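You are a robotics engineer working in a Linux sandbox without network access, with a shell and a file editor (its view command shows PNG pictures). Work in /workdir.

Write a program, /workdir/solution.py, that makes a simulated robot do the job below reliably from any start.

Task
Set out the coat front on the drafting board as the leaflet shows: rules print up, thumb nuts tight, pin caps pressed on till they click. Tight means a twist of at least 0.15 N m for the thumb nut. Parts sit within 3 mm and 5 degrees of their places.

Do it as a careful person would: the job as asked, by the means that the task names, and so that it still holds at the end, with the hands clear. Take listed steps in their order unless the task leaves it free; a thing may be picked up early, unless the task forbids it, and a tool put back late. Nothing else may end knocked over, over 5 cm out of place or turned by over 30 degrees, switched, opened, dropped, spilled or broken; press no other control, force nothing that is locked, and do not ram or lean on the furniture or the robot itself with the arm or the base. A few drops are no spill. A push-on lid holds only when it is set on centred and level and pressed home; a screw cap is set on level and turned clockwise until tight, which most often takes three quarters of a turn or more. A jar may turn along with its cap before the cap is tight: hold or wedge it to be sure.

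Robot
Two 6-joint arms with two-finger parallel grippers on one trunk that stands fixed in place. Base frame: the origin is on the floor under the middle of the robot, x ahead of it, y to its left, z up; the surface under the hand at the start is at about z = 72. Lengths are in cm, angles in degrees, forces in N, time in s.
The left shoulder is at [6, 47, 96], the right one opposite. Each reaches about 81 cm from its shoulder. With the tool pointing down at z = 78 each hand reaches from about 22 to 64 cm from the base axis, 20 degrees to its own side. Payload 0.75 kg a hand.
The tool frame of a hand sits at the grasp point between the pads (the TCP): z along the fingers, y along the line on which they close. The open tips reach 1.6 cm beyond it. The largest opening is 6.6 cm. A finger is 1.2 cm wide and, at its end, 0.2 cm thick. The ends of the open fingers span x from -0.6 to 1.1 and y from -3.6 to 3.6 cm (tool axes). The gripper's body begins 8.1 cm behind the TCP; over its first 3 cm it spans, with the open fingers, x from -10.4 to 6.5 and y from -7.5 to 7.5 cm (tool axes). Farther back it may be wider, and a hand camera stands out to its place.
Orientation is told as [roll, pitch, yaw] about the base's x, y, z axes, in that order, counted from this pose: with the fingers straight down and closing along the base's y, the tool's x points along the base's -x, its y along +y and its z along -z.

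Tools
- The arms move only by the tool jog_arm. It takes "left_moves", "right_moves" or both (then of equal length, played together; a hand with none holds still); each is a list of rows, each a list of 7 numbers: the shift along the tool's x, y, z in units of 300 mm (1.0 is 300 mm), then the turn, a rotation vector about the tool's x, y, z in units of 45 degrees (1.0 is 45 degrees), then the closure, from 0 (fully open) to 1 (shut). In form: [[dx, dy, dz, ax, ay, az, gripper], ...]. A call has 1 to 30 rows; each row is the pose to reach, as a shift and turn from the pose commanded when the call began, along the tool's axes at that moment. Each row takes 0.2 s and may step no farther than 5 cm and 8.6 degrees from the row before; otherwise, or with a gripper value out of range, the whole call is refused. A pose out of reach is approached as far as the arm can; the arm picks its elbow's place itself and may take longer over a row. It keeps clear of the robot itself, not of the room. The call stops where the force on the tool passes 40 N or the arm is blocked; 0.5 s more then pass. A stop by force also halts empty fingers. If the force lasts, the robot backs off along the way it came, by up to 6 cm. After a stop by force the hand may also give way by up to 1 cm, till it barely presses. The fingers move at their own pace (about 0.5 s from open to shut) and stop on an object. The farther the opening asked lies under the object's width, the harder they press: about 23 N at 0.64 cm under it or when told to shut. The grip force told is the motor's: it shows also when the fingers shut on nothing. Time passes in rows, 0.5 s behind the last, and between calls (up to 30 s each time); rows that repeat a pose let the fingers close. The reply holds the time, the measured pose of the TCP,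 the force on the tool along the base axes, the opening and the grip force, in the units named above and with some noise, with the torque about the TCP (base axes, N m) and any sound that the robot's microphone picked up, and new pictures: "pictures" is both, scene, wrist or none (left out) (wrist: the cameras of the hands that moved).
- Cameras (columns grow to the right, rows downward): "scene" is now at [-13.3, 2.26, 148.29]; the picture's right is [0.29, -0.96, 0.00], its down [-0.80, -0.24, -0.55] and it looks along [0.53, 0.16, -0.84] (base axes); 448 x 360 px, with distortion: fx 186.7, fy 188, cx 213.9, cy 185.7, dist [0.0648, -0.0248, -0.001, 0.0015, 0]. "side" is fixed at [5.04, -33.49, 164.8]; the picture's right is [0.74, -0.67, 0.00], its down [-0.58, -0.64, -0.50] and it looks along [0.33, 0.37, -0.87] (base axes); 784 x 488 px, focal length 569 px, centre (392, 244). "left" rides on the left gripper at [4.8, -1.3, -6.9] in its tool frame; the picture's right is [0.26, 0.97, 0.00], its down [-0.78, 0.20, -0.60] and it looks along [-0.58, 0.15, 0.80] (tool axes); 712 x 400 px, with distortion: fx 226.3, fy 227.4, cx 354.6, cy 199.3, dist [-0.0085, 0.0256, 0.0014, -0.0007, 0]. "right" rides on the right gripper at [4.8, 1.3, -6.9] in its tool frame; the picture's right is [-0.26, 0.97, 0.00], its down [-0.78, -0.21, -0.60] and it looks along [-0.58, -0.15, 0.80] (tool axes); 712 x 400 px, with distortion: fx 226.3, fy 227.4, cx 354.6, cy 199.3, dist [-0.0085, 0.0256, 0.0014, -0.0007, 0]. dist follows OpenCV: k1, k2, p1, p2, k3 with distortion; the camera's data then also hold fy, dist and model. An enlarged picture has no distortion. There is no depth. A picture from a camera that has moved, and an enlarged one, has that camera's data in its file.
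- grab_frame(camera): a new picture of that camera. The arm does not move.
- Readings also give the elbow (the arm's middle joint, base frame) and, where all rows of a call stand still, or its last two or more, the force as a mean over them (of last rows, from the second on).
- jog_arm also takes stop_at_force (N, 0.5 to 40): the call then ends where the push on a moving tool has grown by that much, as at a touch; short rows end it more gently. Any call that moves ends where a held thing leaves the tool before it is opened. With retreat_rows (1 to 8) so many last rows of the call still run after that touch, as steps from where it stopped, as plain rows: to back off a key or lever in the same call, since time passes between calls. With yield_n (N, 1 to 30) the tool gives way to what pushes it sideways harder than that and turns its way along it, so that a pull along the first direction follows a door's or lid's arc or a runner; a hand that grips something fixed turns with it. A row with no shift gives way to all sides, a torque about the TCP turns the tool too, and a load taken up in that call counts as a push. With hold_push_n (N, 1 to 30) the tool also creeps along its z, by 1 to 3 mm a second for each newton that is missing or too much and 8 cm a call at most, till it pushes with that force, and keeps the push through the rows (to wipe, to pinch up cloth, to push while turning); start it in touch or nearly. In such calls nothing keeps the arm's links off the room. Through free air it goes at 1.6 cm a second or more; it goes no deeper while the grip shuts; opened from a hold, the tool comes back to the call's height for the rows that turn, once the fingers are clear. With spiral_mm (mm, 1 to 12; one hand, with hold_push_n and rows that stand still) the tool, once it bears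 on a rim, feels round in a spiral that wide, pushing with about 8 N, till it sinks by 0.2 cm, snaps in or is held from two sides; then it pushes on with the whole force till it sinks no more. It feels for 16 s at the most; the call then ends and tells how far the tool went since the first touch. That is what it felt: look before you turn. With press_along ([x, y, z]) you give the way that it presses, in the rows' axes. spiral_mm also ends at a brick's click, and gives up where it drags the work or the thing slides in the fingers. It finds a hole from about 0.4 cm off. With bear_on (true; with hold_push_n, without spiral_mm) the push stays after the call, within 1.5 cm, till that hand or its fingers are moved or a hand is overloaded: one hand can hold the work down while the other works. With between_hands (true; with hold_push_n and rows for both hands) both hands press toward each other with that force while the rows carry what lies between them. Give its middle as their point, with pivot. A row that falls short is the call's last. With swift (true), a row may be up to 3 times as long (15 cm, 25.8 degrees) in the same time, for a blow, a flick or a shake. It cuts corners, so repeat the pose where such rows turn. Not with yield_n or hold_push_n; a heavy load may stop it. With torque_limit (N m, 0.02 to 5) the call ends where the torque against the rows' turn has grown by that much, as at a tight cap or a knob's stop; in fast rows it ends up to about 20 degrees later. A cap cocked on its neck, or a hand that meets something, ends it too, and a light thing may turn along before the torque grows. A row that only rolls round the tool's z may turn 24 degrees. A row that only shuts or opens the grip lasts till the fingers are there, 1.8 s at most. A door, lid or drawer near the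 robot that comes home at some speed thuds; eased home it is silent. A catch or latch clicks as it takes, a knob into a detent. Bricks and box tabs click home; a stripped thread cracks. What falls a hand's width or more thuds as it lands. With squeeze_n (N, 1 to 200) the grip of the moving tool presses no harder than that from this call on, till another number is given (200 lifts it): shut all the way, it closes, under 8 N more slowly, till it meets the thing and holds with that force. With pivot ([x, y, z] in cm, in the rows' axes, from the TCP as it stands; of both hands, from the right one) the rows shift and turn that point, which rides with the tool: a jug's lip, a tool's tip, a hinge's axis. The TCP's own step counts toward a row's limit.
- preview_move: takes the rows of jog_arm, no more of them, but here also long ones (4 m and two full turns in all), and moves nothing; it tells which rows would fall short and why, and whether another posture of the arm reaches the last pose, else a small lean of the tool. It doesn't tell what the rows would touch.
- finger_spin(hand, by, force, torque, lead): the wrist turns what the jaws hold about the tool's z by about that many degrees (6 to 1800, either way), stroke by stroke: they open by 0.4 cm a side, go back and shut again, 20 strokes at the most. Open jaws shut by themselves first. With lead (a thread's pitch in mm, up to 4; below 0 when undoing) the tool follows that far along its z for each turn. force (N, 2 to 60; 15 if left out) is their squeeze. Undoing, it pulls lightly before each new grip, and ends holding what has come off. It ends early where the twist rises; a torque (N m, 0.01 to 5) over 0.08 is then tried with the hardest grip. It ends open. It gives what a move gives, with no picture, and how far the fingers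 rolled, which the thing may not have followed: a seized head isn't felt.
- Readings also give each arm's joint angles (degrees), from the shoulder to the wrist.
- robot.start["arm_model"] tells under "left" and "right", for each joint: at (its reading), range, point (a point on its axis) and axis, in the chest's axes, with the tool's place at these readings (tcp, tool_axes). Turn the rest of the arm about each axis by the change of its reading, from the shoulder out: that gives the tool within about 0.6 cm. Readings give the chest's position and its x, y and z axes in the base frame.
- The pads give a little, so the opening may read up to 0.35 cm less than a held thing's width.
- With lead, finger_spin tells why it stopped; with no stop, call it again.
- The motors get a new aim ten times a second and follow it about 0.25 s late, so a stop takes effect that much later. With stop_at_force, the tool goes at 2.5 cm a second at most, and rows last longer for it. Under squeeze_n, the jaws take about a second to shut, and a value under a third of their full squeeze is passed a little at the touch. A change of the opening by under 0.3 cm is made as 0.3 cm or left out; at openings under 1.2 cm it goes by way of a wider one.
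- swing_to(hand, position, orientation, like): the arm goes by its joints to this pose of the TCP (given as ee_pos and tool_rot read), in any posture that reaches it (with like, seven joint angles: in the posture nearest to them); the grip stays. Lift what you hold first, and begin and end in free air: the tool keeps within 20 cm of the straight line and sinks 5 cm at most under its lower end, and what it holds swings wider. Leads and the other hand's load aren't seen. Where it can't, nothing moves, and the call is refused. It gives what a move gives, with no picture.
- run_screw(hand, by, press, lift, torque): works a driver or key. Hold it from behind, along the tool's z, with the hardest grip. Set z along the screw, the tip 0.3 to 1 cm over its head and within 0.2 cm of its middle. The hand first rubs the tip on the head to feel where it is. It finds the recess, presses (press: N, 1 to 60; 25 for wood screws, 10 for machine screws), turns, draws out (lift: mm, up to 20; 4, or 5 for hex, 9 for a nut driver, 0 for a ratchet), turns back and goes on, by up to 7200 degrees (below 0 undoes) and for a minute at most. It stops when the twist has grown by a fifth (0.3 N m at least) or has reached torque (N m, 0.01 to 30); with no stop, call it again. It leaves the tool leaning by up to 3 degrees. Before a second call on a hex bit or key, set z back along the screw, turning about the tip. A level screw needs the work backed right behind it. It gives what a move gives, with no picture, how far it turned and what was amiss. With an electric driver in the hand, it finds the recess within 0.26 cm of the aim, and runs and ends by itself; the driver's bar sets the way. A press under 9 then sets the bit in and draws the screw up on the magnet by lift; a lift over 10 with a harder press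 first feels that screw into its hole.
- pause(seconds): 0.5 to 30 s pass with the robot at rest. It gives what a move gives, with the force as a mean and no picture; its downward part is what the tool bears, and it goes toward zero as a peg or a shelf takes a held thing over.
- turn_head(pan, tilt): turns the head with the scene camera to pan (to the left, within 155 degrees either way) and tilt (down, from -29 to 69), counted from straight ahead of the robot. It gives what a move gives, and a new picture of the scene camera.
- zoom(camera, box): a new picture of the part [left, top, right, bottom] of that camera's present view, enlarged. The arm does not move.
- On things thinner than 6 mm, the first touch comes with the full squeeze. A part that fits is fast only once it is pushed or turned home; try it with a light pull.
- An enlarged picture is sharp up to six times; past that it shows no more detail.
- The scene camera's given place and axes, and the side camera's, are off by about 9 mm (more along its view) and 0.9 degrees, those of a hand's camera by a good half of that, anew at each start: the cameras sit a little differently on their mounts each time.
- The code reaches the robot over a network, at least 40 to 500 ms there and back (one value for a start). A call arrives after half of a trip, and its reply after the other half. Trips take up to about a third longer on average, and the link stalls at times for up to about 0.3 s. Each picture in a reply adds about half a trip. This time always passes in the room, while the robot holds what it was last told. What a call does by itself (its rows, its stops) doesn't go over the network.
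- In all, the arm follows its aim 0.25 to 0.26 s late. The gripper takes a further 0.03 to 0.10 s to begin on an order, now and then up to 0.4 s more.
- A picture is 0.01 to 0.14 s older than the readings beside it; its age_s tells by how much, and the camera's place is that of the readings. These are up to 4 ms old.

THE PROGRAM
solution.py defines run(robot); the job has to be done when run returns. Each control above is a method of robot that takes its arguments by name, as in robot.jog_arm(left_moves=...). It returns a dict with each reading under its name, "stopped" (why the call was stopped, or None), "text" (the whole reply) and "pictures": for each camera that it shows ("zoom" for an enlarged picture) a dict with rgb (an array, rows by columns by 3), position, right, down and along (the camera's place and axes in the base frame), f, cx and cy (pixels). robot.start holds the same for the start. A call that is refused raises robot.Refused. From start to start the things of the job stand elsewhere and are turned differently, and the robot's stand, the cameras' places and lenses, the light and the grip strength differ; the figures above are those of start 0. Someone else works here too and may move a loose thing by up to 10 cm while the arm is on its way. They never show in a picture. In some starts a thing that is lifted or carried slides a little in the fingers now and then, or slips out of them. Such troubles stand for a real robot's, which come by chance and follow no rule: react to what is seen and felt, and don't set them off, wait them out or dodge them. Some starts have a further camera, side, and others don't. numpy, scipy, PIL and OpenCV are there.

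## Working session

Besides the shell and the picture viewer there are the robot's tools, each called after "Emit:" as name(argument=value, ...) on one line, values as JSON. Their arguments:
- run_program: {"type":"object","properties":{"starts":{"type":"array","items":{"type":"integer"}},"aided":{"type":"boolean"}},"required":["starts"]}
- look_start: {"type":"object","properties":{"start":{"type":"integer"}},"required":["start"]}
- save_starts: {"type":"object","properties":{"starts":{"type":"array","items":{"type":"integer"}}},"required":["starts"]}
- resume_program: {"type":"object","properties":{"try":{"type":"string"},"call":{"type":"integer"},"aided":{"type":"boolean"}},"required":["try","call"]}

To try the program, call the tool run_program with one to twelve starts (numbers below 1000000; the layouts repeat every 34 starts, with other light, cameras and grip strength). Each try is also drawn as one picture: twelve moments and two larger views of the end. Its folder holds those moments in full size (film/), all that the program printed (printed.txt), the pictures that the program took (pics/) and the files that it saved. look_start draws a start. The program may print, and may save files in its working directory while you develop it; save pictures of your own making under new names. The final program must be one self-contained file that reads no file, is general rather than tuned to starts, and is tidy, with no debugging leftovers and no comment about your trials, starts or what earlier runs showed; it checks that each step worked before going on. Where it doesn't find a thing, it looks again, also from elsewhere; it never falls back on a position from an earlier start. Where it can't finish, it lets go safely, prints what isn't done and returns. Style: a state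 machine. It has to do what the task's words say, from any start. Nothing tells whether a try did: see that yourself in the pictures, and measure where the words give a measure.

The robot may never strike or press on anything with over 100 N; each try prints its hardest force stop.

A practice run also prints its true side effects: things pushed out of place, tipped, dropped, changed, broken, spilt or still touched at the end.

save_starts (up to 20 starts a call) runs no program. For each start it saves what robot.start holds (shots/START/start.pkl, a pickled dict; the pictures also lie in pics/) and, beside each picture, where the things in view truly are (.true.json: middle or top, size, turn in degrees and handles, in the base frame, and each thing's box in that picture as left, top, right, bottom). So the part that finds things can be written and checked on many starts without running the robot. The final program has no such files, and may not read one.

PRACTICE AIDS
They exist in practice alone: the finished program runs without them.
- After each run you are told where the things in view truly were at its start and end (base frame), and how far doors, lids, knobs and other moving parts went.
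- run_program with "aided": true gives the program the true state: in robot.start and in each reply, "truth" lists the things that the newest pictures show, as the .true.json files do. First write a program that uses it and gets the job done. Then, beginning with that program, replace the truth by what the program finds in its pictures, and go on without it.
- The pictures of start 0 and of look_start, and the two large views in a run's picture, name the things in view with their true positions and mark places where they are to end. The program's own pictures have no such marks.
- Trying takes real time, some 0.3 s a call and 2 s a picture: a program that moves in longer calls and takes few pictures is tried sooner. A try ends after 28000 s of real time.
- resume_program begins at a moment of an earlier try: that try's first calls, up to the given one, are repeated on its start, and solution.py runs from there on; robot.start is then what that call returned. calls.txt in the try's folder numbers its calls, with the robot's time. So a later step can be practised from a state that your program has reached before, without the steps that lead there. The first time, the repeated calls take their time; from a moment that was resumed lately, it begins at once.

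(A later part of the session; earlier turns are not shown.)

```bash
cd /workdir; cat src/70_plan.py
```

```text
# ----------------------------------------------------------------------------
# Planning: which arm takes a part how, and where it puts it down on the way
# ----------------------------------------------------------------------------

Move = namedtuple('Move', 'arm source hold target final sweep')  # the target is in the board's frame


def effort(arm, terrain, T, fingers, floor=-np.inf, shoulder_limit=69.0):
    """How awkward each of many tool poses is; inf where the arm can't take it or would touch something."""
    q, span = arm.calibration.postures(T)
    cost = ((np.arccos(np.clip(-T[:, 2, 2], -1, 1)) / (28 * DEG)) ** 2 + np.exp(np.minimum(span - 59.3, 9) / 0.8)
            + np.exp((q[:, 1] / DEG - shoulder_limit + 1.5) / 1.5) + (q[:, 3] / (70 * DEG)) ** 2
            + (q[:, 5] / (160 * DEG)) ** 6 + np.exp((20 - q[:, 4] / DEG) / 5) + np.exp((q[:, 4] / DEG - 116) / 4))
    cost[~comfortable(q, span, 60.1, shoulder_limit)] = np.inf
    floor, open_to_it = np.broadcast_to(floor, len(T)), np.flatnonzero(np.isfinite(cost))
    for rows in np.array_split(open_to_it, len(open_to_it) // 3000 + 1):
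        tips, body = carry(T[rows], fingers), carry(T[rows], BODY)
        room = terrain.gap(terrain.roomy, body)
        free = (terrain.gap(terrain.tight, tips) > -0.15) & (tips[..., 2].min(1) > floor[rows] - 0.15) & (room > 0.3)
        free &= (apply(inv(arm.calibration.base()), body)[..., ::2] > np.add(STAND, 0.8)).any(2).all(1)
        cost[rows] += (np.where(free, 0, np.inf) + 8 * (terrain.gap(terrain.narrow, tips) < -0.15)
                       + 1.2 * np.clip(-terrain.gap(terrain.wide, tips), 0, 0.8)
                       + np.clip(2.5 - room, 0, 2) + 1.5 * np.maximum(-terrain.gap(terrain.unknown, body), 0))
    return cost


def hold_efforts(arm, terrain, shape, stations, play=PLAY):
    """The effort of each hold of a part at each of its stations, by station, hold and spin."""
    upward = np.einsum('ni,csij->ncsj', stations[:, 2, :3], shape.holds[..., :3, :3])
    possible = (upward[..., 2] < -0.5) & (np.abs(upward[..., 1]) < (0.5 if isinstance(shape, Plate) else 0.12))
    if isinstance(shape, Plate):  # when it is passed on upright, each hand has to keep to its own side of it
        possible[np.abs(stations[:, 2, 2]) < 0.1] &= carry(shape.holds, BODY)[..., 2].min(-1) > 2.4
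    n, c, s = np.nonzero(possible)
    floor = carry(stations, shape.hull)[..., 2].min(1)
    cost = np.full(upward.shape[:3], np.inf)
    cost[n, c, s] = effort(arm, terrain, stations[n] @ shape.holds[c, s], finger_points(shape.width - 0.1, play), floor[n])
    return cost


def strokes(cost):
    """For a nut on its stud, by hold and spin: the effort and the length of the best stroke that begins there."""
    worst = np.maximum.accumulate([np.roll(cost, -k, -1) for k in range(19)])[3:]
    sweeps = np.arange(3, 19) * 10 * DEG
    total = worst + 1.5 / sweeps[:, None, None]
    return total.min(0), sweeps[total.argmin(0)]


def spots_on(terrain, shape, layer, centres, turns, count):
    """For each turn, the first few poses with the middle over one of centres in which a part rests safely on layer."""
    directions, ground = circle((0, 0), 1, 8), centres[:1, 2]
    for R in turns if len(centres) else ():
        outline = (shape.surface[::7] - shape.middle) @ R.T
        footprints = centres[:, None] + outline
        level = terrain.heights(layer, footprints).max(1)
        bears = terrain.heights(terrain.exact, footprints) > level[:, None] - 0.05
        extents = outline[:, :2] @ directions.T
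        stable = (np.where(bears[..., None], extents, 0).max(1) > 0.6 * extents.max(0)).all(1) & (level > ground - 0.1)
        stable &= level < ground + 1.1 if isinstance(shape, Plate) else bears.all(1) & (level < ground + 0.1)
        for k in np.flatnonzero(stable)[:count]:
            T = pose(R, centres[k] - R @ shape.middle)
            yield raised(T, level[k] - apply(T, shape.hull)[:, 2].min())


def resting_spots(board, terrain, shape):
    """Poses between the arms, on the board or the bare table, where a part can be put down; and what speaks against each."""
    def nearest_first(centres, handicap=0):
        return centres[np.argsort(np.hypot(centres[:, 0] - SHOULDER[0], np.abs(centres[:, 1]) + SHOULDER[1]) + handicap)]

    cells = grid(np.arange(-15, 15.1, 1.5), np.arange(-10, 10.1, 1.25), [0])
    may_roll_off = (shape is PEG) & ((np.abs(cells[:, 0]) > -POCKET) | (np.abs(cells[:, 1]) > SIDE))
    on_board = nearest_first(apply(board.T, cells), 20 * may_roll_off)
    board_layer = terrain.widened(0.8)
    for hole in terrain.cells(apply(board.T, np.c_[BUTTONHOLES, [0, 0]])):
        cv2.circle(board_layer, hole[::-1].tolist(), 4, BOARD_Z + 3, -1)
    cells = grid(np.arange(25, 65, 2.0), np.arange(-15, 15, 1.25), [TABLE_Z])
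    on_table, table_layer = nearest_first(cells[terrain.heights(terrain.bare, cells)]), np.where(terrain.bare, TABLE_Z, np.inf)
    if isinstance(shape, Plate):
        level = board.T[:3, :3] @ rot(2, np.arange(0, 180 if shape.straight else 360, 15) * DEG)
        choices = [(board_layer, on_board, level, 240 // len(level), 3.0)]
    else:
        level, lying = [np.eye(3)], rot(2, np.arange(12) * 30 * DEG) @ rot(1, np.pi / 2)
        choices = [(board_layer, on_board, level, 30, 3.0), (board_layer, on_board, board.T[:3, :3] @ lying, 10, 5.0)]
    choices.append((table_layer, on_table, level, 20, 4.5))
    found = [(T, cost) for *where, cost in choices for T in spots_on(terrain, shape, *where)]
    return np.reshape([T for T, _ in found], (-1, 4, 4)), np.array([cost for _, cost in found])


def meeting_poses(arms, board, thing):
    """The handiest upright poses of a rule, low between the arms, in which one hand can pass it to the other."""
    shape, terrain = thing.shape, Terrain(board, without=thing)
    x, y, z, yaw, pitch = grid([30, 36, 42], [-8, 0, 8], [0, 4, 8, 12], [-120, -90, -60, 60, 90, 120], [-90, 90]).T
    R = rot(2, yaw * DEG + (pitch < 0) * np.pi) @ rot(1, pitch * DEG)
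    stations = poses(R, np.c_[x, y, BOARD_Z + 5 + shape.radius + z])
    giving, taking = ([hold_efforts(arm, terrain, face, T).min((1, 2)) for arm in arms]
                      for face, T in ((shape, stations), (shape.other, opposite(stations))))
    cost = np.where(yaw > 0, giving[0] + taking[1], giving[1] + taking[0]) + 0.15 * z
    handiest = np.argsort(cost)[:40]
    return list(stations[handiest[cost[handiest] < cost.min() + 1.5]])


def unsunk(board, shape, T):
    """A fitted pose, raised a little if it reaches into the board or the table."""
    sunk = (BOARD_Z if board.under(shape.middle_of(T)) else TABLE_Z) - apply(T, shape.hull)[:, 2].min()
    return raised(T, np.clip(sunk, 0, 0.3))


def way_out(arms, board, thing):
    """How to slide a rule that is hemmed in, so that the fingers fit around it; None if there is no way."""
    shape, terrain, T = thing.shape, Terrain(board, without=thing), unsunk(board, thing.shape, thing.T)
    ways, underside = grid(*[np.arange(-20, 20.1, 0.25)] * 2, [0]), apply(T, shape.inner - shape.height * UP)

    def overlap(points):
        return (terrain.heights(terrain.exact, points) > points[..., 2] + 0.45).mean(-1)

    for share in np.linspace(1, 0.1, 7):
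        ways = ways[overlap(underside + share * ways[:, None]) <= overlap(underside) + 0.02]
    ways = np.random.default_rng(0).permutation(ways[np.linalg.norm(ways, axis=1) > 0.7])[:200]
    for play in (PLAY, SNUG):
        efforts = [hold_efforts(arm, terrain, shape, poses(np.eye(3), ways) @ T, play) for arm in arms]
        cost = np.min(efforts, (0, 2, 3)) + 0.15 * np.linalg.norm(ways, axis=1)
        log('way out', len(ways), np.sort(cost)[:5], len(cost) and ways[cost.argmin()])  #D
        if np.isfinite(cost).any():
            return ways[cost.argmin()]
    return None


def first_move(arms, board, thing, goals, misses, giver=None):
    """The first move on the cheapest way of a part to one of some poses, or None; misses are grasps that have failed.
    If an arm is the giver, the other one takes the part from it and puts it down."""
    shape, terrain = thing.shape, Terrain(board, without=thing)
    source = thing.T
    if isinstance(shape, Round) and abs(source[2, 2]) < 0.97:
        source = spun(source, pose(rot(2, heading(source[:2, 2])) @ rot(1, np.arccos(source[2, 2]))))
    stations, first_spot = np.array([unsunk(board, shape, source)] + goals), 1 + len(goals)
    cost = np.array([np.concatenate([hold_efforts(arm, terrain, shape, stations[:1], thing.play),
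                                     hold_efforts(arm, terrain, shape, stations[1:])]) for arm in arms])
    sweeps = np.zeros(cost[:, 1].shape)
    if shape is NUT:
        cost[:, 1], sweeps = zip(*map(strokes, cost[:, 1]))
    grasps, tips = source @ shape.holds, grid([PAD], np.array([-0.5, 0.5]) * (shape.width + PLAY), [TIP])
    for miss in misses:
        apart = carry(grasps, tips)[..., None, :] - apply(miss, tips)
        cost[:, 0] += (np.exp(-(((grasps - miss) * [3, 3, 3, 0.4]) ** 2).sum((-1, -2)))
                       + np.exp(-(apart ** 2).sum(-1) / 1.5).sum((-1, -2)) / 2)
    if giver:
        cost[arms.index(giver), 0] = np.inf
        cost[:, 0, np.linalg.norm(carry(grasps, tips) - apply(giver.tool, [PAD, 0, TIP]), axis=-1).min(-1) < 3.5] = np.inf
    to_go = np.r_[np.inf, np.zeros(len(goals))]
    best = cost.min(-1) + shape.hold_costs / 2
    if giver or (best[:, :1] + best[:, 1:]).min() > 4:
        spots, spot_costs = resting_spots(board, terrain, shape)
        stations, to_go = np.concatenate([stations, spots]), np.r_[to_go, np.full(len(spots), np.inf)]
        cost = np.concatenate([cost, [hold_efforts(arm, terrain, shape, spots) for arm in arms]], 1)
        best = cost.min(-1) + shape.hold_costs / 2
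        for _ in range(2):
            onward = (best + to_go[:, None]).min(1, keepdims=True)
            to_go[first_spot:] = spot_costs + (best[:, first_spot:] + onward).min((0, 2))
    if giver:
        to_go[:first_spot] = np.inf
    total = best[:, :1] + best + to_go[:, None]
    if not np.isfinite(total.min()):
        return None
    a, n, c = np.unravel_index(total.argmin(), total.shape)
    take, put = cost[a, 0, c].argmin(), cost[a, n, c].argmin()
    first_move.note = (total.min(), best[a, 0, c], best[a, n, c], to_go[n])  #D
    return Move(arms[a], source @ flat(0, 0, 0, SPINS[take]), shape.holds[c, 0],
                inv(board.T) @ stations[n] @ flat(0, 0, 0, SPINS[put]), n < first_spot, sweeps[a][c, put])


def pin_grip(arms, board, way):
    """The arm, and its pose in the board's frame, for drawing the board along way by a pin without turning it."""
    along = board.T[:3, :3].T @ way / np.linalg.norm(way)
    tips = np.array([(*pin, top - 1.3) for pin, top in PINS.items() if pin not in STUDS])
    k, yaw, tilt = grid(np.arange(len(tips)), heading(along) + np.array([-90, 90]) * DEG, np.arange(-30, 31, 5) * DEG).T
    R, tips = tool_down(yaw, tilt), tips[k.astype(int)]
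    T, skew = board.T @ poses(R, tips - R @ [PAD, 0, TIP]), np.abs(np.cross(tips, along)[:, 2]) - 0.15 * tips @ along

    def candidates(arm):
        return T, np.where(comfortable(*arm.calibration.postures(pose(np.eye(3), 2 * way) @ T), 59.8), skew, np.inf)

    arm, grasp = easiest(arms, Terrain(board), candidates, finger_points(PIN_WIDTH + PLAY))
    return arm, inv(board.T) @ grasp if arm else None


def easiest(arms, terrain, candidates, fingers, favourite=None, **limits):
    """The arm and tool pose of least effort; candidates gives each arm's poses and what speaks against them."""
    options = []
    for arm in arms:
        T, cost = candidates(arm)
        cost = cost + effort(arm, terrain, T, fingers, **limits) + 0.7 * (arm is not favourite)
        options.append((cost.min(), arm, T[cost.argmin()]))
    cost, arm, T = min(options, key=lambda option: option[0])
    return (arm, T) if np.isfinite(cost) else (None, None)
```

```bash
cd /workdir; sed -n 1,430p src/80_job.py
```

```text
# ----------------------------------------------------------------------------
# The two hands at work: getting about, finding parts, and fitting them
# ----------------------------------------------------------------------------

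SURE = 0.68  # the quality of a fit from which on a part counts as found
TRAY_TOP = 74.5  # nothing on a tray but its parts stands higher
PITCH = 0.1 / (2 * np.pi)  # how far a nut sinks for each radian
TWIST = 0.18  # N m at which a nut counts as tight
RUB = 5.0  # N with which a rule is worked to and fro as it is pressed down


class Hands:
    """One arm works at a time, the other waits out of the way."""

    def __init__(self, robot, board):
        self.board = board
        self.arms = [Arm(robot, name, board) for name in ('left', 'right')]
        self.arm = None
        self.random = np.random.default_rng(0)

    @property
    def clicked(self):
        return any(arm.clicked for arm in self.arms)

    def listen_anew(self):
        for arm in self.arms:
            arm.clicked = False

    def rest_pose(self, arm):
        return pose(tool_down(0), (30, 50 * arm.side, 100))

    def park(self):
        if self.arm:
            self.travel(self.arm, self.rest_pose(self.arm))
            self.arm.swing(self.arm.told)
        self.arm = None

    def travel(self, arm, goal, **options):
        """Takes a hand up, across and down to a pose, no higher than it has to go."""
        if arm is not self.arm:
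            self.park()
            self.arm = arm
            arm.wait()
        terrain, points = Terrain(self.board, without=arm.load), [finger_points(arm.opening, PLAY), BODY]
        if arm.load:
            points.append(apply(inv(arm.hold), arm.load.shape.hull))
        path = np.array([arm.calibration.modelled(q) for q in [arm.q] + arm.route(arm.q, arm.calibration.joints(goal), 1.5)])
        level = (path[:, 2, 3] + 1.2 - terrain.gap(terrain.unknown, carry(path, np.vstack(points)))).max()
        arm.move(*[raised(T, level - T[2, 3]) for T in (arm.tool, goal) if T[2, 3] < level - 0.3], goal, **options)

    def view_of(self, point, distance, lengthwise=None, slant=0.0):
        """A look at a point from about slant off the vertical, with the picture's long side along the heading
        lengthwise; None if it is out of reach. No two looks are quite alike."""
        yaw, tilt = grid(np.arange(0, 360, 15), np.arange(-30, 51, 10)).T * DEG
        R, whim = tool_down(yaw, tilt), self.random.uniform(0, 0.4, len(yaw))

        def candidates(arm):
            sight = R @ [-0.3, 0.08 * arm.side, 0.95]
            cost = whim + 4 * (np.arccos(-sight[:, 2]) - slant) ** 2 + (0 if lengthwise is None else 4 * np.cos(yaw - lengthwise) ** 2)
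            T = poses(R, point - R @ arm.mount[:3, 3] - distance * sight)
            return T, cost + 0.15 * np.abs(arm.calibration.postures(T)[0][:, 5] - arm.q[5])

        arm, T = easiest(self.arms, Terrain(self.board), candidates, finger_points(FULL_OPENING), self.arm)
        if arm is None:
            return None
        if arm.closure and arm is self.arm:
            arm.move(raised(arm.tool, 2.5))
        arm.set_opening(FULL_OPENING)
        self.travel(arm, T, dwell=1, pictures='wrist')
        return arm.look()

    def study(self, shape, T):
        """A look at a part from where its pose shows best."""
        if isinstance(shape, Plate):
            return self.view_of(shape.middle_of(T), 17.5, heading(T[:2, 0]))
        return self.view_of(shape.middle_of(T), 14, slant=25 * DEG)

    def examine(self, view, shape, fit):
        """A round part's fit made sure of in an enlarged picture."""
        middle = shape.middle_of(fit.T)
        close = self.arm.enlarge(view, middle, 2.4)
        best = shape.examine(close, fit.T, self.board.ground(middle))
        log(keep(close, 'examine', best), shape.name, 'examine %.2f -> %.2f' % (fit.merit, best.merit), middle, 'lean %.0f' % (np.arccos(np.clip(best.T[2, 2], -1, 1)) / DEG))  #D
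        return best

    def upper_face(self, view, shape, fit):
        """Which face a rule shows, and its fit. A straight one has a scale on its front; the curved one is lopsided."""
        if not shape.straight:
            T = fit.T @ flat(0, 0, 0, np.pi)
            rival = shape.other.best_fit(view, T, shape.doubt(T, 0.5, 0.7, 3), 3, (10, 5, 3, 2))
            log('  faces %.2f %.2f' % (fit.merit, rival.merit))  #D
            return (shape.other, rival) if fit < rival else (shape, fit)
        printed = shape.shows_scale(view, fit.T) or shape.shows_scale(self.arm.enlarge(view, shape.middle_of(fit.T), 2.5), fit.T)
        return shape.kind if printed else shape.kind.other, fit

    def scan(self, view, point, shapes):
        """Adds the parts that a view shows around a point to the known things."""
        ground = self.board.ground(point)
        for shape in [guise for shape in shapes for guise in shape.guises]:
            for fit in shape.detect(view, np.r_[point[:2], ground + 0.7 * isinstance(shape, Plate)], 20):
                if fit.merit >= 0.4 and fit.in_sight >= 0.6:
                    self.consider(view, shape, fit)

    def consider(self, view, shape, fit):
        """Takes a fit for a new thing, or for a better sight of a doubtful one, unless a known thing explains it."""
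        things, middle = self.board.things, shape.middle_of(fit.T)
        near = [thing for thing in things if thing.covers(middle, 0.7)]
        doubtful = [thing for thing in near if thing.shape.kind is shape.kind and not thing.place and thing.quality < SURE]
        if any(thing.shape.kind is shape.kind or fit.merit < 0.8 for thing in near if thing not in doubtful):
            return
        if isinstance(shape, Round):
            fit = self.examine(view, shape, fit)
        askew = 0.3 < abs(fit.T[2, 2]) < 0.9 and not self.board.under(middle)
        quality = fit.merit * min(1.0, fit.in_sight + 0.15) * (0.8 if askew else 1.0)
        log('  scan', shape.name, '%.2f %.2f' % (fit.merit, fit.in_sight), shape.middle_of(fit.T))  #D
        if quality > max([0.55] + [thing.quality for thing in doubtful]):
            things[:] = [thing for thing in things if thing not in doubtful] + [Thing(shape, at_rest(shape, fit.T), quality)]
            if quality >= SURE:
                self.board.found_at.append(apply(fit.T, shape.hull))

    def refit(self, view, shape, T, prior, reaches=(8, 4, 2), either_way=False):
        """The pose of a part near T; that of a round one from an enlarged picture, and if asked, either way up."""
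        fit = shape.best_fit(view, T, prior, 8, reaches)
        if isinstance(shape, Round) and fit.merit > 0.15:
            view = self.arm.enlarge(view, shape.middle_of(fit.T), shape.height / 2 + 1.0 + 0.4 * either_way)
            moved = view.tool @ inv(self.arm.tool)
            fit = max(shape.fit(view, moved @ start, prior, reaches, moved @ T) for start, reaches in ((fit.T, (10, 5, 3, 2)), (T, (24, 12, 6, 3, 2))))
            if either_way:
                other = shape.flipped(fit.T)
                fit = max(fit, shape.fit(view, other, shape.doubt(other, 0.3, 0.3, 3), (10, 5, 3, 2)), key=shape.support)
            fit.T = inv(moved) @ fit.T
        log(keep(view, 'refit', fit), shape.name, 'refit %.2f %.2f' % (fit.merit, fit.in_sight), tw(twist_between(T, fit.T)))  #D
        return fit

    def bears_out(self, view, thing):
        """Whether a view shows the outline of a placed part where it belongs, or too little of it to tell."""
        shape = thing.shape
        fit = shape.best_fit(view.beneath(thing.place.things_above()), thing.T, shape.doubt(thing.T, 0.1, 0.25, 1), 3, (5, 3, 2))
        outline = fit.agrees[fit.kinds == shape.OUTLINE]
        log('  bears out', shape.name, len(outline), '%.2f' % (outline.mean() if len(outline) else -1), tw(twist_between(thing.T, fit.T)))  #D
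        return len(outline) < 30 or outline.mean() >= 0.5

    def check_hold(self):
        """Finds how the part sits in the fingers, between which it can only slide and swivel; False if it isn't seen."""
        arm, shape = self.arm, self.arm.load.shape
        view = arm.look()
        T = arm.held
        lever = twists_about(apply(view.tool, [PAD, 0, TIP - 0.3]), view.tool[:3, :3], T[:3, 3])
        spread = lever @ np.diag([0.3, 0.12, 0.25, 1.2 * DEG, 4 * DEG, 1.2 * DEG]) ** 2 @ lever.T
        if isinstance(shape, Round):
            spread[3:, 3:] += np.outer(T[:3, 2], T[:3, 2]) * (12 * DEG) ** 2
        fit = self.refit(view, shape, T, np.linalg.inv(spread))
        log('   board', view.board_fit.seen, view.board_fit.agreeing, tw(twist_between(self.board.T, view.board_fit.T)))  #D
        if fit.merit > 0.4:
            arm.hold = inv(fit.T) @ view.tool
        return fit.merit > 0.4

    def lower(self, target, heights, free_above):
        """Takes the held part down through heights above target, keeping it in line, until it is held up."""
        arm, bias = self.arm, np.zeros(6)
        for height in heights:
            goal = raised(target, height)
            free = height > free_above
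            for attempt in range(10 if free else 2):
                arm.move(nudged(goal, bias) @ arm.hold, pace=1.0, touching=not free)
                miss = apply(arm.held, arm.load.shape.holes) - apply(goal, arm.load.shape.holes)
                off, lag = np.linalg.norm(miss[:, :2], axis=1).max(), (arm.tool[2, 3] - (goal @ arm.hold)[2, 3])
                log('    z %.2f' % height, miss.mean(0) * 10, 'off %.2f' % (off * 10), arm.force, arm.reply.get('heard') or '')  #D
                if (off < 0.06 + 0.007 * attempt and abs(lag) < 0.15) if free else (off < 0.13 or lag > 0.3):
                    break
                if not free:
                    bias = np.clip(bias + 0.5 * twist_between(arm.held, goal) * [1, 1, 0, 0, 0, 1], -0.3, 0.3)
            if not free and lag > 0.42:
                break
        arm.move(raised(nudged(target, bias) @ arm.hold, arm.tool[2, 3] - (target @ arm.hold)[2, 3] - 0.1), pace=1.0, touching=True, pictures='wrist')

    def loosen(self):
        thing, self.arm.load = self.arm.load, None
        if not thing.place:
            thing.T = self.arm.held
        self.arm.grip(thing.shape.width + PLAY)

    def withdraw(self):
        self.arm.move(raised(self.arm.tool, 2.5), pace=2.0, touching=True)

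    def put_down(self, target):
        self.lower(target, [0.4, 0.1, -0.15], 0.3)
        self.loosen()
        self.withdraw()

    def reach_down(self, grasp):
        """Lowers the open fingers around a part by small steps; gives how far above grasp they have come to rest."""
        arm, tip = self.arm, apply(grasp, [PAD, 0, TIP])
        aim = 0.5 if self.board.under(tip) else max(0.5, TRAY_TOP - tip[2])
        arm.move(raised(grasp, aim), pace=1.5)
        arm.settle(raised(grasp, aim), 0.12, 1.0, 4)
        miss, bias = arm.tool[:3, 3] - grasp[:3, 3], np.zeros(3)
        for _ in range(int(aim / 0.3) + 5):
            aim = max(aim - 0.33, 0) if aim > 0 else aim - 0.12 * (miss[2] > 0.1)
            arm.move(shifted(raised(grasp, aim), bias), pace=1.0, touching=True)
            before, miss = miss[2], arm.tool[:3, 3] - grasp[:3, 3]
            bias = np.clip(bias - 0.4 * miss * [1, 1, 0], -0.2, 0.2)
            log('    r %.2f' % aim, miss * 10, arm.force)  #D
            if miss[2] - aim > 0.45 and before - miss[2] < 0.08:
                break
            if aim <= 0 and miss[2] < 0.12 and np.linalg.norm(miss[:2]) < 0.16:
                break
        if miss[2] - aim > 0.25:
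            arm.move(raised(arm.tool, 0.05), pace=1.0, touching=True)
        log('  down', tw(twist_between(grasp, arm.tool)), arm.force)  #D
        return arm.tool[2, 3] - grasp[2, 3]

    def take(self, thing, grasp):
        """Shuts the fingers, which stand around a thing at the pose grasp; False if they don't find it."""
        arm = self.arm
        arm.grip(0)
        log('  shut', tw(twist_between(grasp, arm.tool)), arm.force, arm.opening, arm.reply[arm.name + '_grasp_force'])  #D
        if abs(arm.opening - thing.shape.width + 0.15) < 0.3:
            arm.load, arm.hold = thing, inv(thing.T) @ grasp
        else:
            arm.grip(thing.shape.width + thing.play)
        return arm.load is not None

    def hand_over(self, taker, hold):
        """The other hand takes the upright rule by its far face; False if it can't. The empty hand goes back to rest."""
        giver, thing, self.arm = self.arm, self.arm.load, taker
        out = thing.T[:3, 2]
        try:
            taker.set_opening(thing.shape.width + PLAY + 0.6)
            taker.wait()
            taker.move(shifted(thing.T @ hold, 10 * out), shifted(thing.T @ hold, 2.5 * out), dwell=1, pictures='wrist')
            fit = self.refit(taker.look(), thing.shape, thing.T, stiffness(0.15, 0.7))
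            if fit.merit > 0.5:
                thing.T = fit.T
            grasp = shifted(thing.T @ hold, -0.2 * out)
            taker.settle(shifted(grasp, 1.2 * out), 0.12, 1.0, 3)
            taker.settle(grasp, 0.12, 1.0, 3)
            return self.take(thing, grasp)
        finally:
            self.arm, holder = (giver, taker) if taker.load else (taker, giver)
            self.arm.load = None
            self.arm.grip(thing.shape.width + PLAY + 0.6)
            self.arm.move(shifted(self.arm.tool, (-8 if taker.load else 8) * out), pace=2.0, touching=True)
            self.park()
            self.arm = holder

    def draw_board(self, way):
        """Draws the board over the table by short steps, easing its weight a little, and finds it anew."""
        board, length = self.board, np.linalg.norm(way)
        arm, grasp = pin_grip(self.arms, board, way)
        if arm is None:
            return
        arm.set_opening(PIN_WIDTH + PLAY)
        self.travel(arm, raised(board.T @ grasp, 3.5), dwell=1, pictures='wrist')
        arm.look()
        log('slide', arm.name, way, grasp[:3, 3], 'tilt', lean(grasp))  #D
        grasp = board.T @ grasp
        arm.settle(raised(grasp, 1.6), 0.15, 1.0, 3)
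        if self.reach_down(grasp) < 0.4:
            board.adrift, moved = True, np.zeros(3)
            try:
                arm.grip(0)
                log('  slide grip', arm.opening, arm.force)  #D
                for pull in np.arange(0.5, length + 3, 0.4):
                    arm.move(shifted(grasp, pull * way / length + 0.6 * UP), pace=1.0, touching=True)
                    moved = (arm.tool[:3, 3] - grasp[:3, 3]) * [1, 1, 0]
                    log('  slid %.1f' % pull, arm.tool[:3, 3] - grasp[:3, 3], arm.opening, arm.force)  #D
                    if np.linalg.norm(moved) > length:
                        break
                arm.move(arm.tool, pace=1.0, touching=True)
            finally:
                board.move_to(shifted(board.T, moved))
                arm.grip(PIN_WIDTH + PLAY)
        self.withdraw()
        self.view_of(board.T[:3, 3], 20)

    def turn_about(self, axis, hold, start, end, **options):
        """Swings the hand about the z of axis from one angle to another, sinking as a nut's thread does."""
        angles = np.linspace(start, end, int(abs(end - start) / (7.3 * DEG)) + 2)[1:]
        self.arm.follow([self.arm.calibration.joints(axis @ flat(0, 0, angle * PITCH, angle) @ hold) for angle in angles], **options)

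    def stroke(self, nut, hold, sweep):
        """Turns the held nut clockwise and lets go of it. Gives the angle turned, and what speaks for a tight nut:
        1 if it has withstood the twist, and half of that if it has thrown the fingers off."""
        arm, refusal = self.arm, 0.0
        try:
            self.turn_about(nut, hold, 0, -sweep, touching=True, torque_limit=TWIST)
        except Resistance:
            refusal = 1.0
        except Slip:
            refusal = 0.5
        arm.load = None
        angle = -wrap(heading((inv(nut) @ arm.tool @ inv(hold))[:2, 0]) + sweep / 2) + sweep / 2
        log('  stroke %.0f of %.0f' % (angle / DEG, sweep / DEG), refusal, (inv(nut) @ arm.tool @ inv(hold))[:3, 3] * 10, arm.force, arm.reply[arm.name + '_ft_torque'], arm.opening, arm.reply.get('heard') or '')  #D
        if arm.opening < NUT.width - 1.0:
            self.withdraw()
        arm.grip(NUT.width + PLAY)
        return angle, refusal

    def approach(self, move, height):
        """Brings the open fingers over a nut that is so high on its stud."""
        move.arm.set_opening(NUT.width + PLAY)
        self.travel(move.arm, raised(self.board.T @ move.target, height + 2) @ move.hold, dwell=1, pictures='wrist')
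        move.arm.look()
        move.arm.settle(raised(self.board.T @ move.target, height + 2) @ move.hold, 0.15, 1.0, 2)

    def screw(self, nut, down_to):
        """Turns a nut on its stud stroke by stroke, watching it sink, till it is down to a height or goes no farther.
        Gives its height then, and whether it goes no farther."""
        place, (arm, _, hold, target, _, sweep) = nut.place, nut.place.move
        height = lowest = nut.T[2, 3] - place.T[2, 3]
        unseen, due, idle, refusals, stuck, in_line = 0, 300 * DEG, 0, 0, False, arm.load is nut
        while True:
            if not in_line:
                self.approach(place.move, height)
            nut.T = T = raised(self.board.T @ target, height)
            if not arm.load:
                arm.settle(T @ hold, 0.12, 1.0, 3)
                if not self.take(nut, T @ hold):
                    break
            reach = 50 * DEG if refusals else max(height, 0) / PITCH + 60 * DEG
            angle, refusal = self.stroke(raised(T, -0.15 * (height > 0.5)), hold, min(sweep, reach))
            refusals, unseen = refusals + refusal, unseen + angle
            nut.T, height = T @ flat(0, 0, -angle * PITCH, -angle), max(height - angle * PITCH, 0)
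            if refusal or unseen > due or height <= down_to:
                fit = self.refit(arm.look(), NUT, nut.T, NUT.doubt(nut.T, 0.15, 0.3, 1.5))
                if fit.merit > 0.5:
                    height = fit.T[2, 3] - place.T[2, 3]
                lowest, idle, refusals = (height, 0, refusals * bool(refusal)) if height < lowest - 0.03 else (lowest, idle + unseen, refusals)
                unseen, due = 0, np.clip((height - max(down_to, 0)) / PITCH, 120 * DEG, (300 if idle else 900) * DEG)
                log('  sunk to %.2f mm, idle %.0f, merit %.2f' % (height * 10, idle / DEG, fit.merit), refusals)  #D
            stuck = refusals >= 1.5 or idle > 3 * np.pi
            if stuck or height <= down_to:
                break
            in_line = np.linalg.norm((inv(T) @ arm.tool @ inv(hold))[:3, 3]) < 0.6
            if in_line:
                self.turn_about(raised(self.board.T @ target, height + angle * PITCH), hold, -angle, 0)
        nut.T = raised(self.board.T @ target, height)
        self.withdraw()
        arm.swing(arm.told)
        return height, stuck

    def touch(self, thing, points, way=np.zeros(3)):
        """Sets the shut fingers on the handiest of some points of a part, with room to go on along way. Gives the pose, if any."""
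        k, yaw, tilt = grid(np.arange(len(points)), np.arange(0, 360, 10) * DEG, np.arange(-30, 56, 5) * DEG).T
        R, whim = tool_down(yaw, tilt), self.random.uniform(0, 0.2, len(yaw))
        corners = np.c_[PAD + FINGER[-1, 1] * np.clip(tilt / (8 * DEG), -1, 1), 0 * tilt, TIP + 0 * tilt]
        T = poses(R, points[k.astype(int)] - np.einsum('nij,nj->ni', R, corners))
        terrain, fingers = Terrain(self.board, without=thing), finger_points(0)

        def candidates(arm):
            onward = [effort(arm, terrain, pose(np.eye(3), share * way) @ T, fingers) for share in (0.5, 1) if way.any()]
            return T, whim + 0.3 * k + sum(onward)

        arm, best = easiest(self.arms, terrain, candidates, fingers, self.arm, shoulder_limit=67.5)
        if arm:
            arm.set_opening(0)
            self.travel(arm, raised(best, 1.0), dwell=1, pictures='wrist')
            arm.look()
            arm.settle(raised(best, 0.4), 0.1, 1.0)
            arm.move(raised(best, -0.1), pace=1.0, touching=True)
        return best

    def slide(self, thing, way):
        """Slides a rule along way under the shut fingers, which go a little farther, since it lags."""
        spots = thing.shape.inner[np.argsort(np.linalg.norm((thing.shape.inner - thing.shape.middle) * [0.4, 1, 0], axis=1))[:6]]
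        T = self.touch(thing, apply(thing.T, spots), way)
        if T is not None:
            log('  slide', self.arm.name, 'tilt', lean(T), tw(twist_between(T, self.arm.tool)), self.arm.force)  #D
            self.arm.move(raised(T, -0.35), pace=1.0, touching=True)
            log('  slide', tw(twist_between(T, self.arm.tool)), self.arm.force)  #D
            self.arm.move(shifted(T, way * (1.1 + 0.5 / np.linalg.norm(way)) - 0.35 * UP), pace=0.6, touching=True)
            log('  slid', tw(twist_between(T, self.arm.tool)), self.arm.force)  #D
            thing.T = shifted(thing.T, way)
            self.withdraw()

    def press(self, thing, points, forces, down_to):
        """Presses with the shut fingers on one of some points of a part, with forces that add up, till a cap clicks
        or the fingers are down to a height, which it gives. A rule that hangs on its pins is rubbed as well."""
        T, arm = self.touch(thing, points), self.arm
        if T is None:
            return -np.inf
        resting = arm.command
        log('  press', arm.name, 'tilt', lean(T), tw(twist_between(T, arm.tool)), arm.force)  #D
        for step, newtons in enumerate(forces):
            if arm.lowest < down_to or (thing.shape is CAP and self.clicked) or (step and np.linalg.norm(arm.force) > 35):
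                break
            arm.push_down(apply(T, [PAD, 0, TIP]), newtons)
            log('   push', newtons, tw(twist_between(T, arm.tool)), arm.force, arm.clicked)  #D
            if isinstance(thing.shape, Plate) and step and arm.lowest > down_to:
                arm.rub(apply(T, [PAD, 0, TIP]), RUB)
                log('   rubbed', tw(twist_between(T, arm.tool)), arm.force)  #D
        height = arm.lowest
        arm.play([(arm.command + resting) / 2, resting])
        arm.move(raised(arm.tool, 2.0), pace=1.5, touching=True)
        return height


# ----------------------------------------------------------------------------
# The job as a state machine: each state does one step, checks it, and names the next state
# ----------------------------------------------------------------------------

State = Enum('State', 'PREPARE CHOOSE SEARCH DRAW_CLOSER LOCATE PLAN PICK CARRY SET_DOWN INSERT CHECK RUN_DOWN TIGHTEN '
                      'PRESS INSPECT UNCOVER RECOVER FINISH REPORT END MAKE_ROOM TURN_OVER')
FULL_STRETCH = 72.0  # up to here from a shoulder a hand can still work among the parts on the board
DRAW = 3.9  # how far the board is drawn closer if it stands beyond that
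SEATED = 0.12  # a rule that is felt to lie no higher than this is down on its pins
PATIENCE = 16  # setbacks at one place before giving up


class Job:
    def __init__(self, robot):
        self.robot, self.things = robot, []
        self.board = Board(self.things)
        self.hands = Hands(robot, self.board)
        self.places, self.detours, self.place, self.thing, self.move = [], [], None, None, None
        self.misses, self.lost_at, self.seen_at, self.origins, self.inspected = [], None, None, {}, set()
        self.setbacks, self.mishaps_in_a_row = Counter(), 0
        self.home, self.draws = None, 0
        self.state = State.PREPARE

    @property
    def arm(self):
        return self.hands.arm

    def run(self):
        while self.state is not State.END:
            trace_state(self)  #D
```

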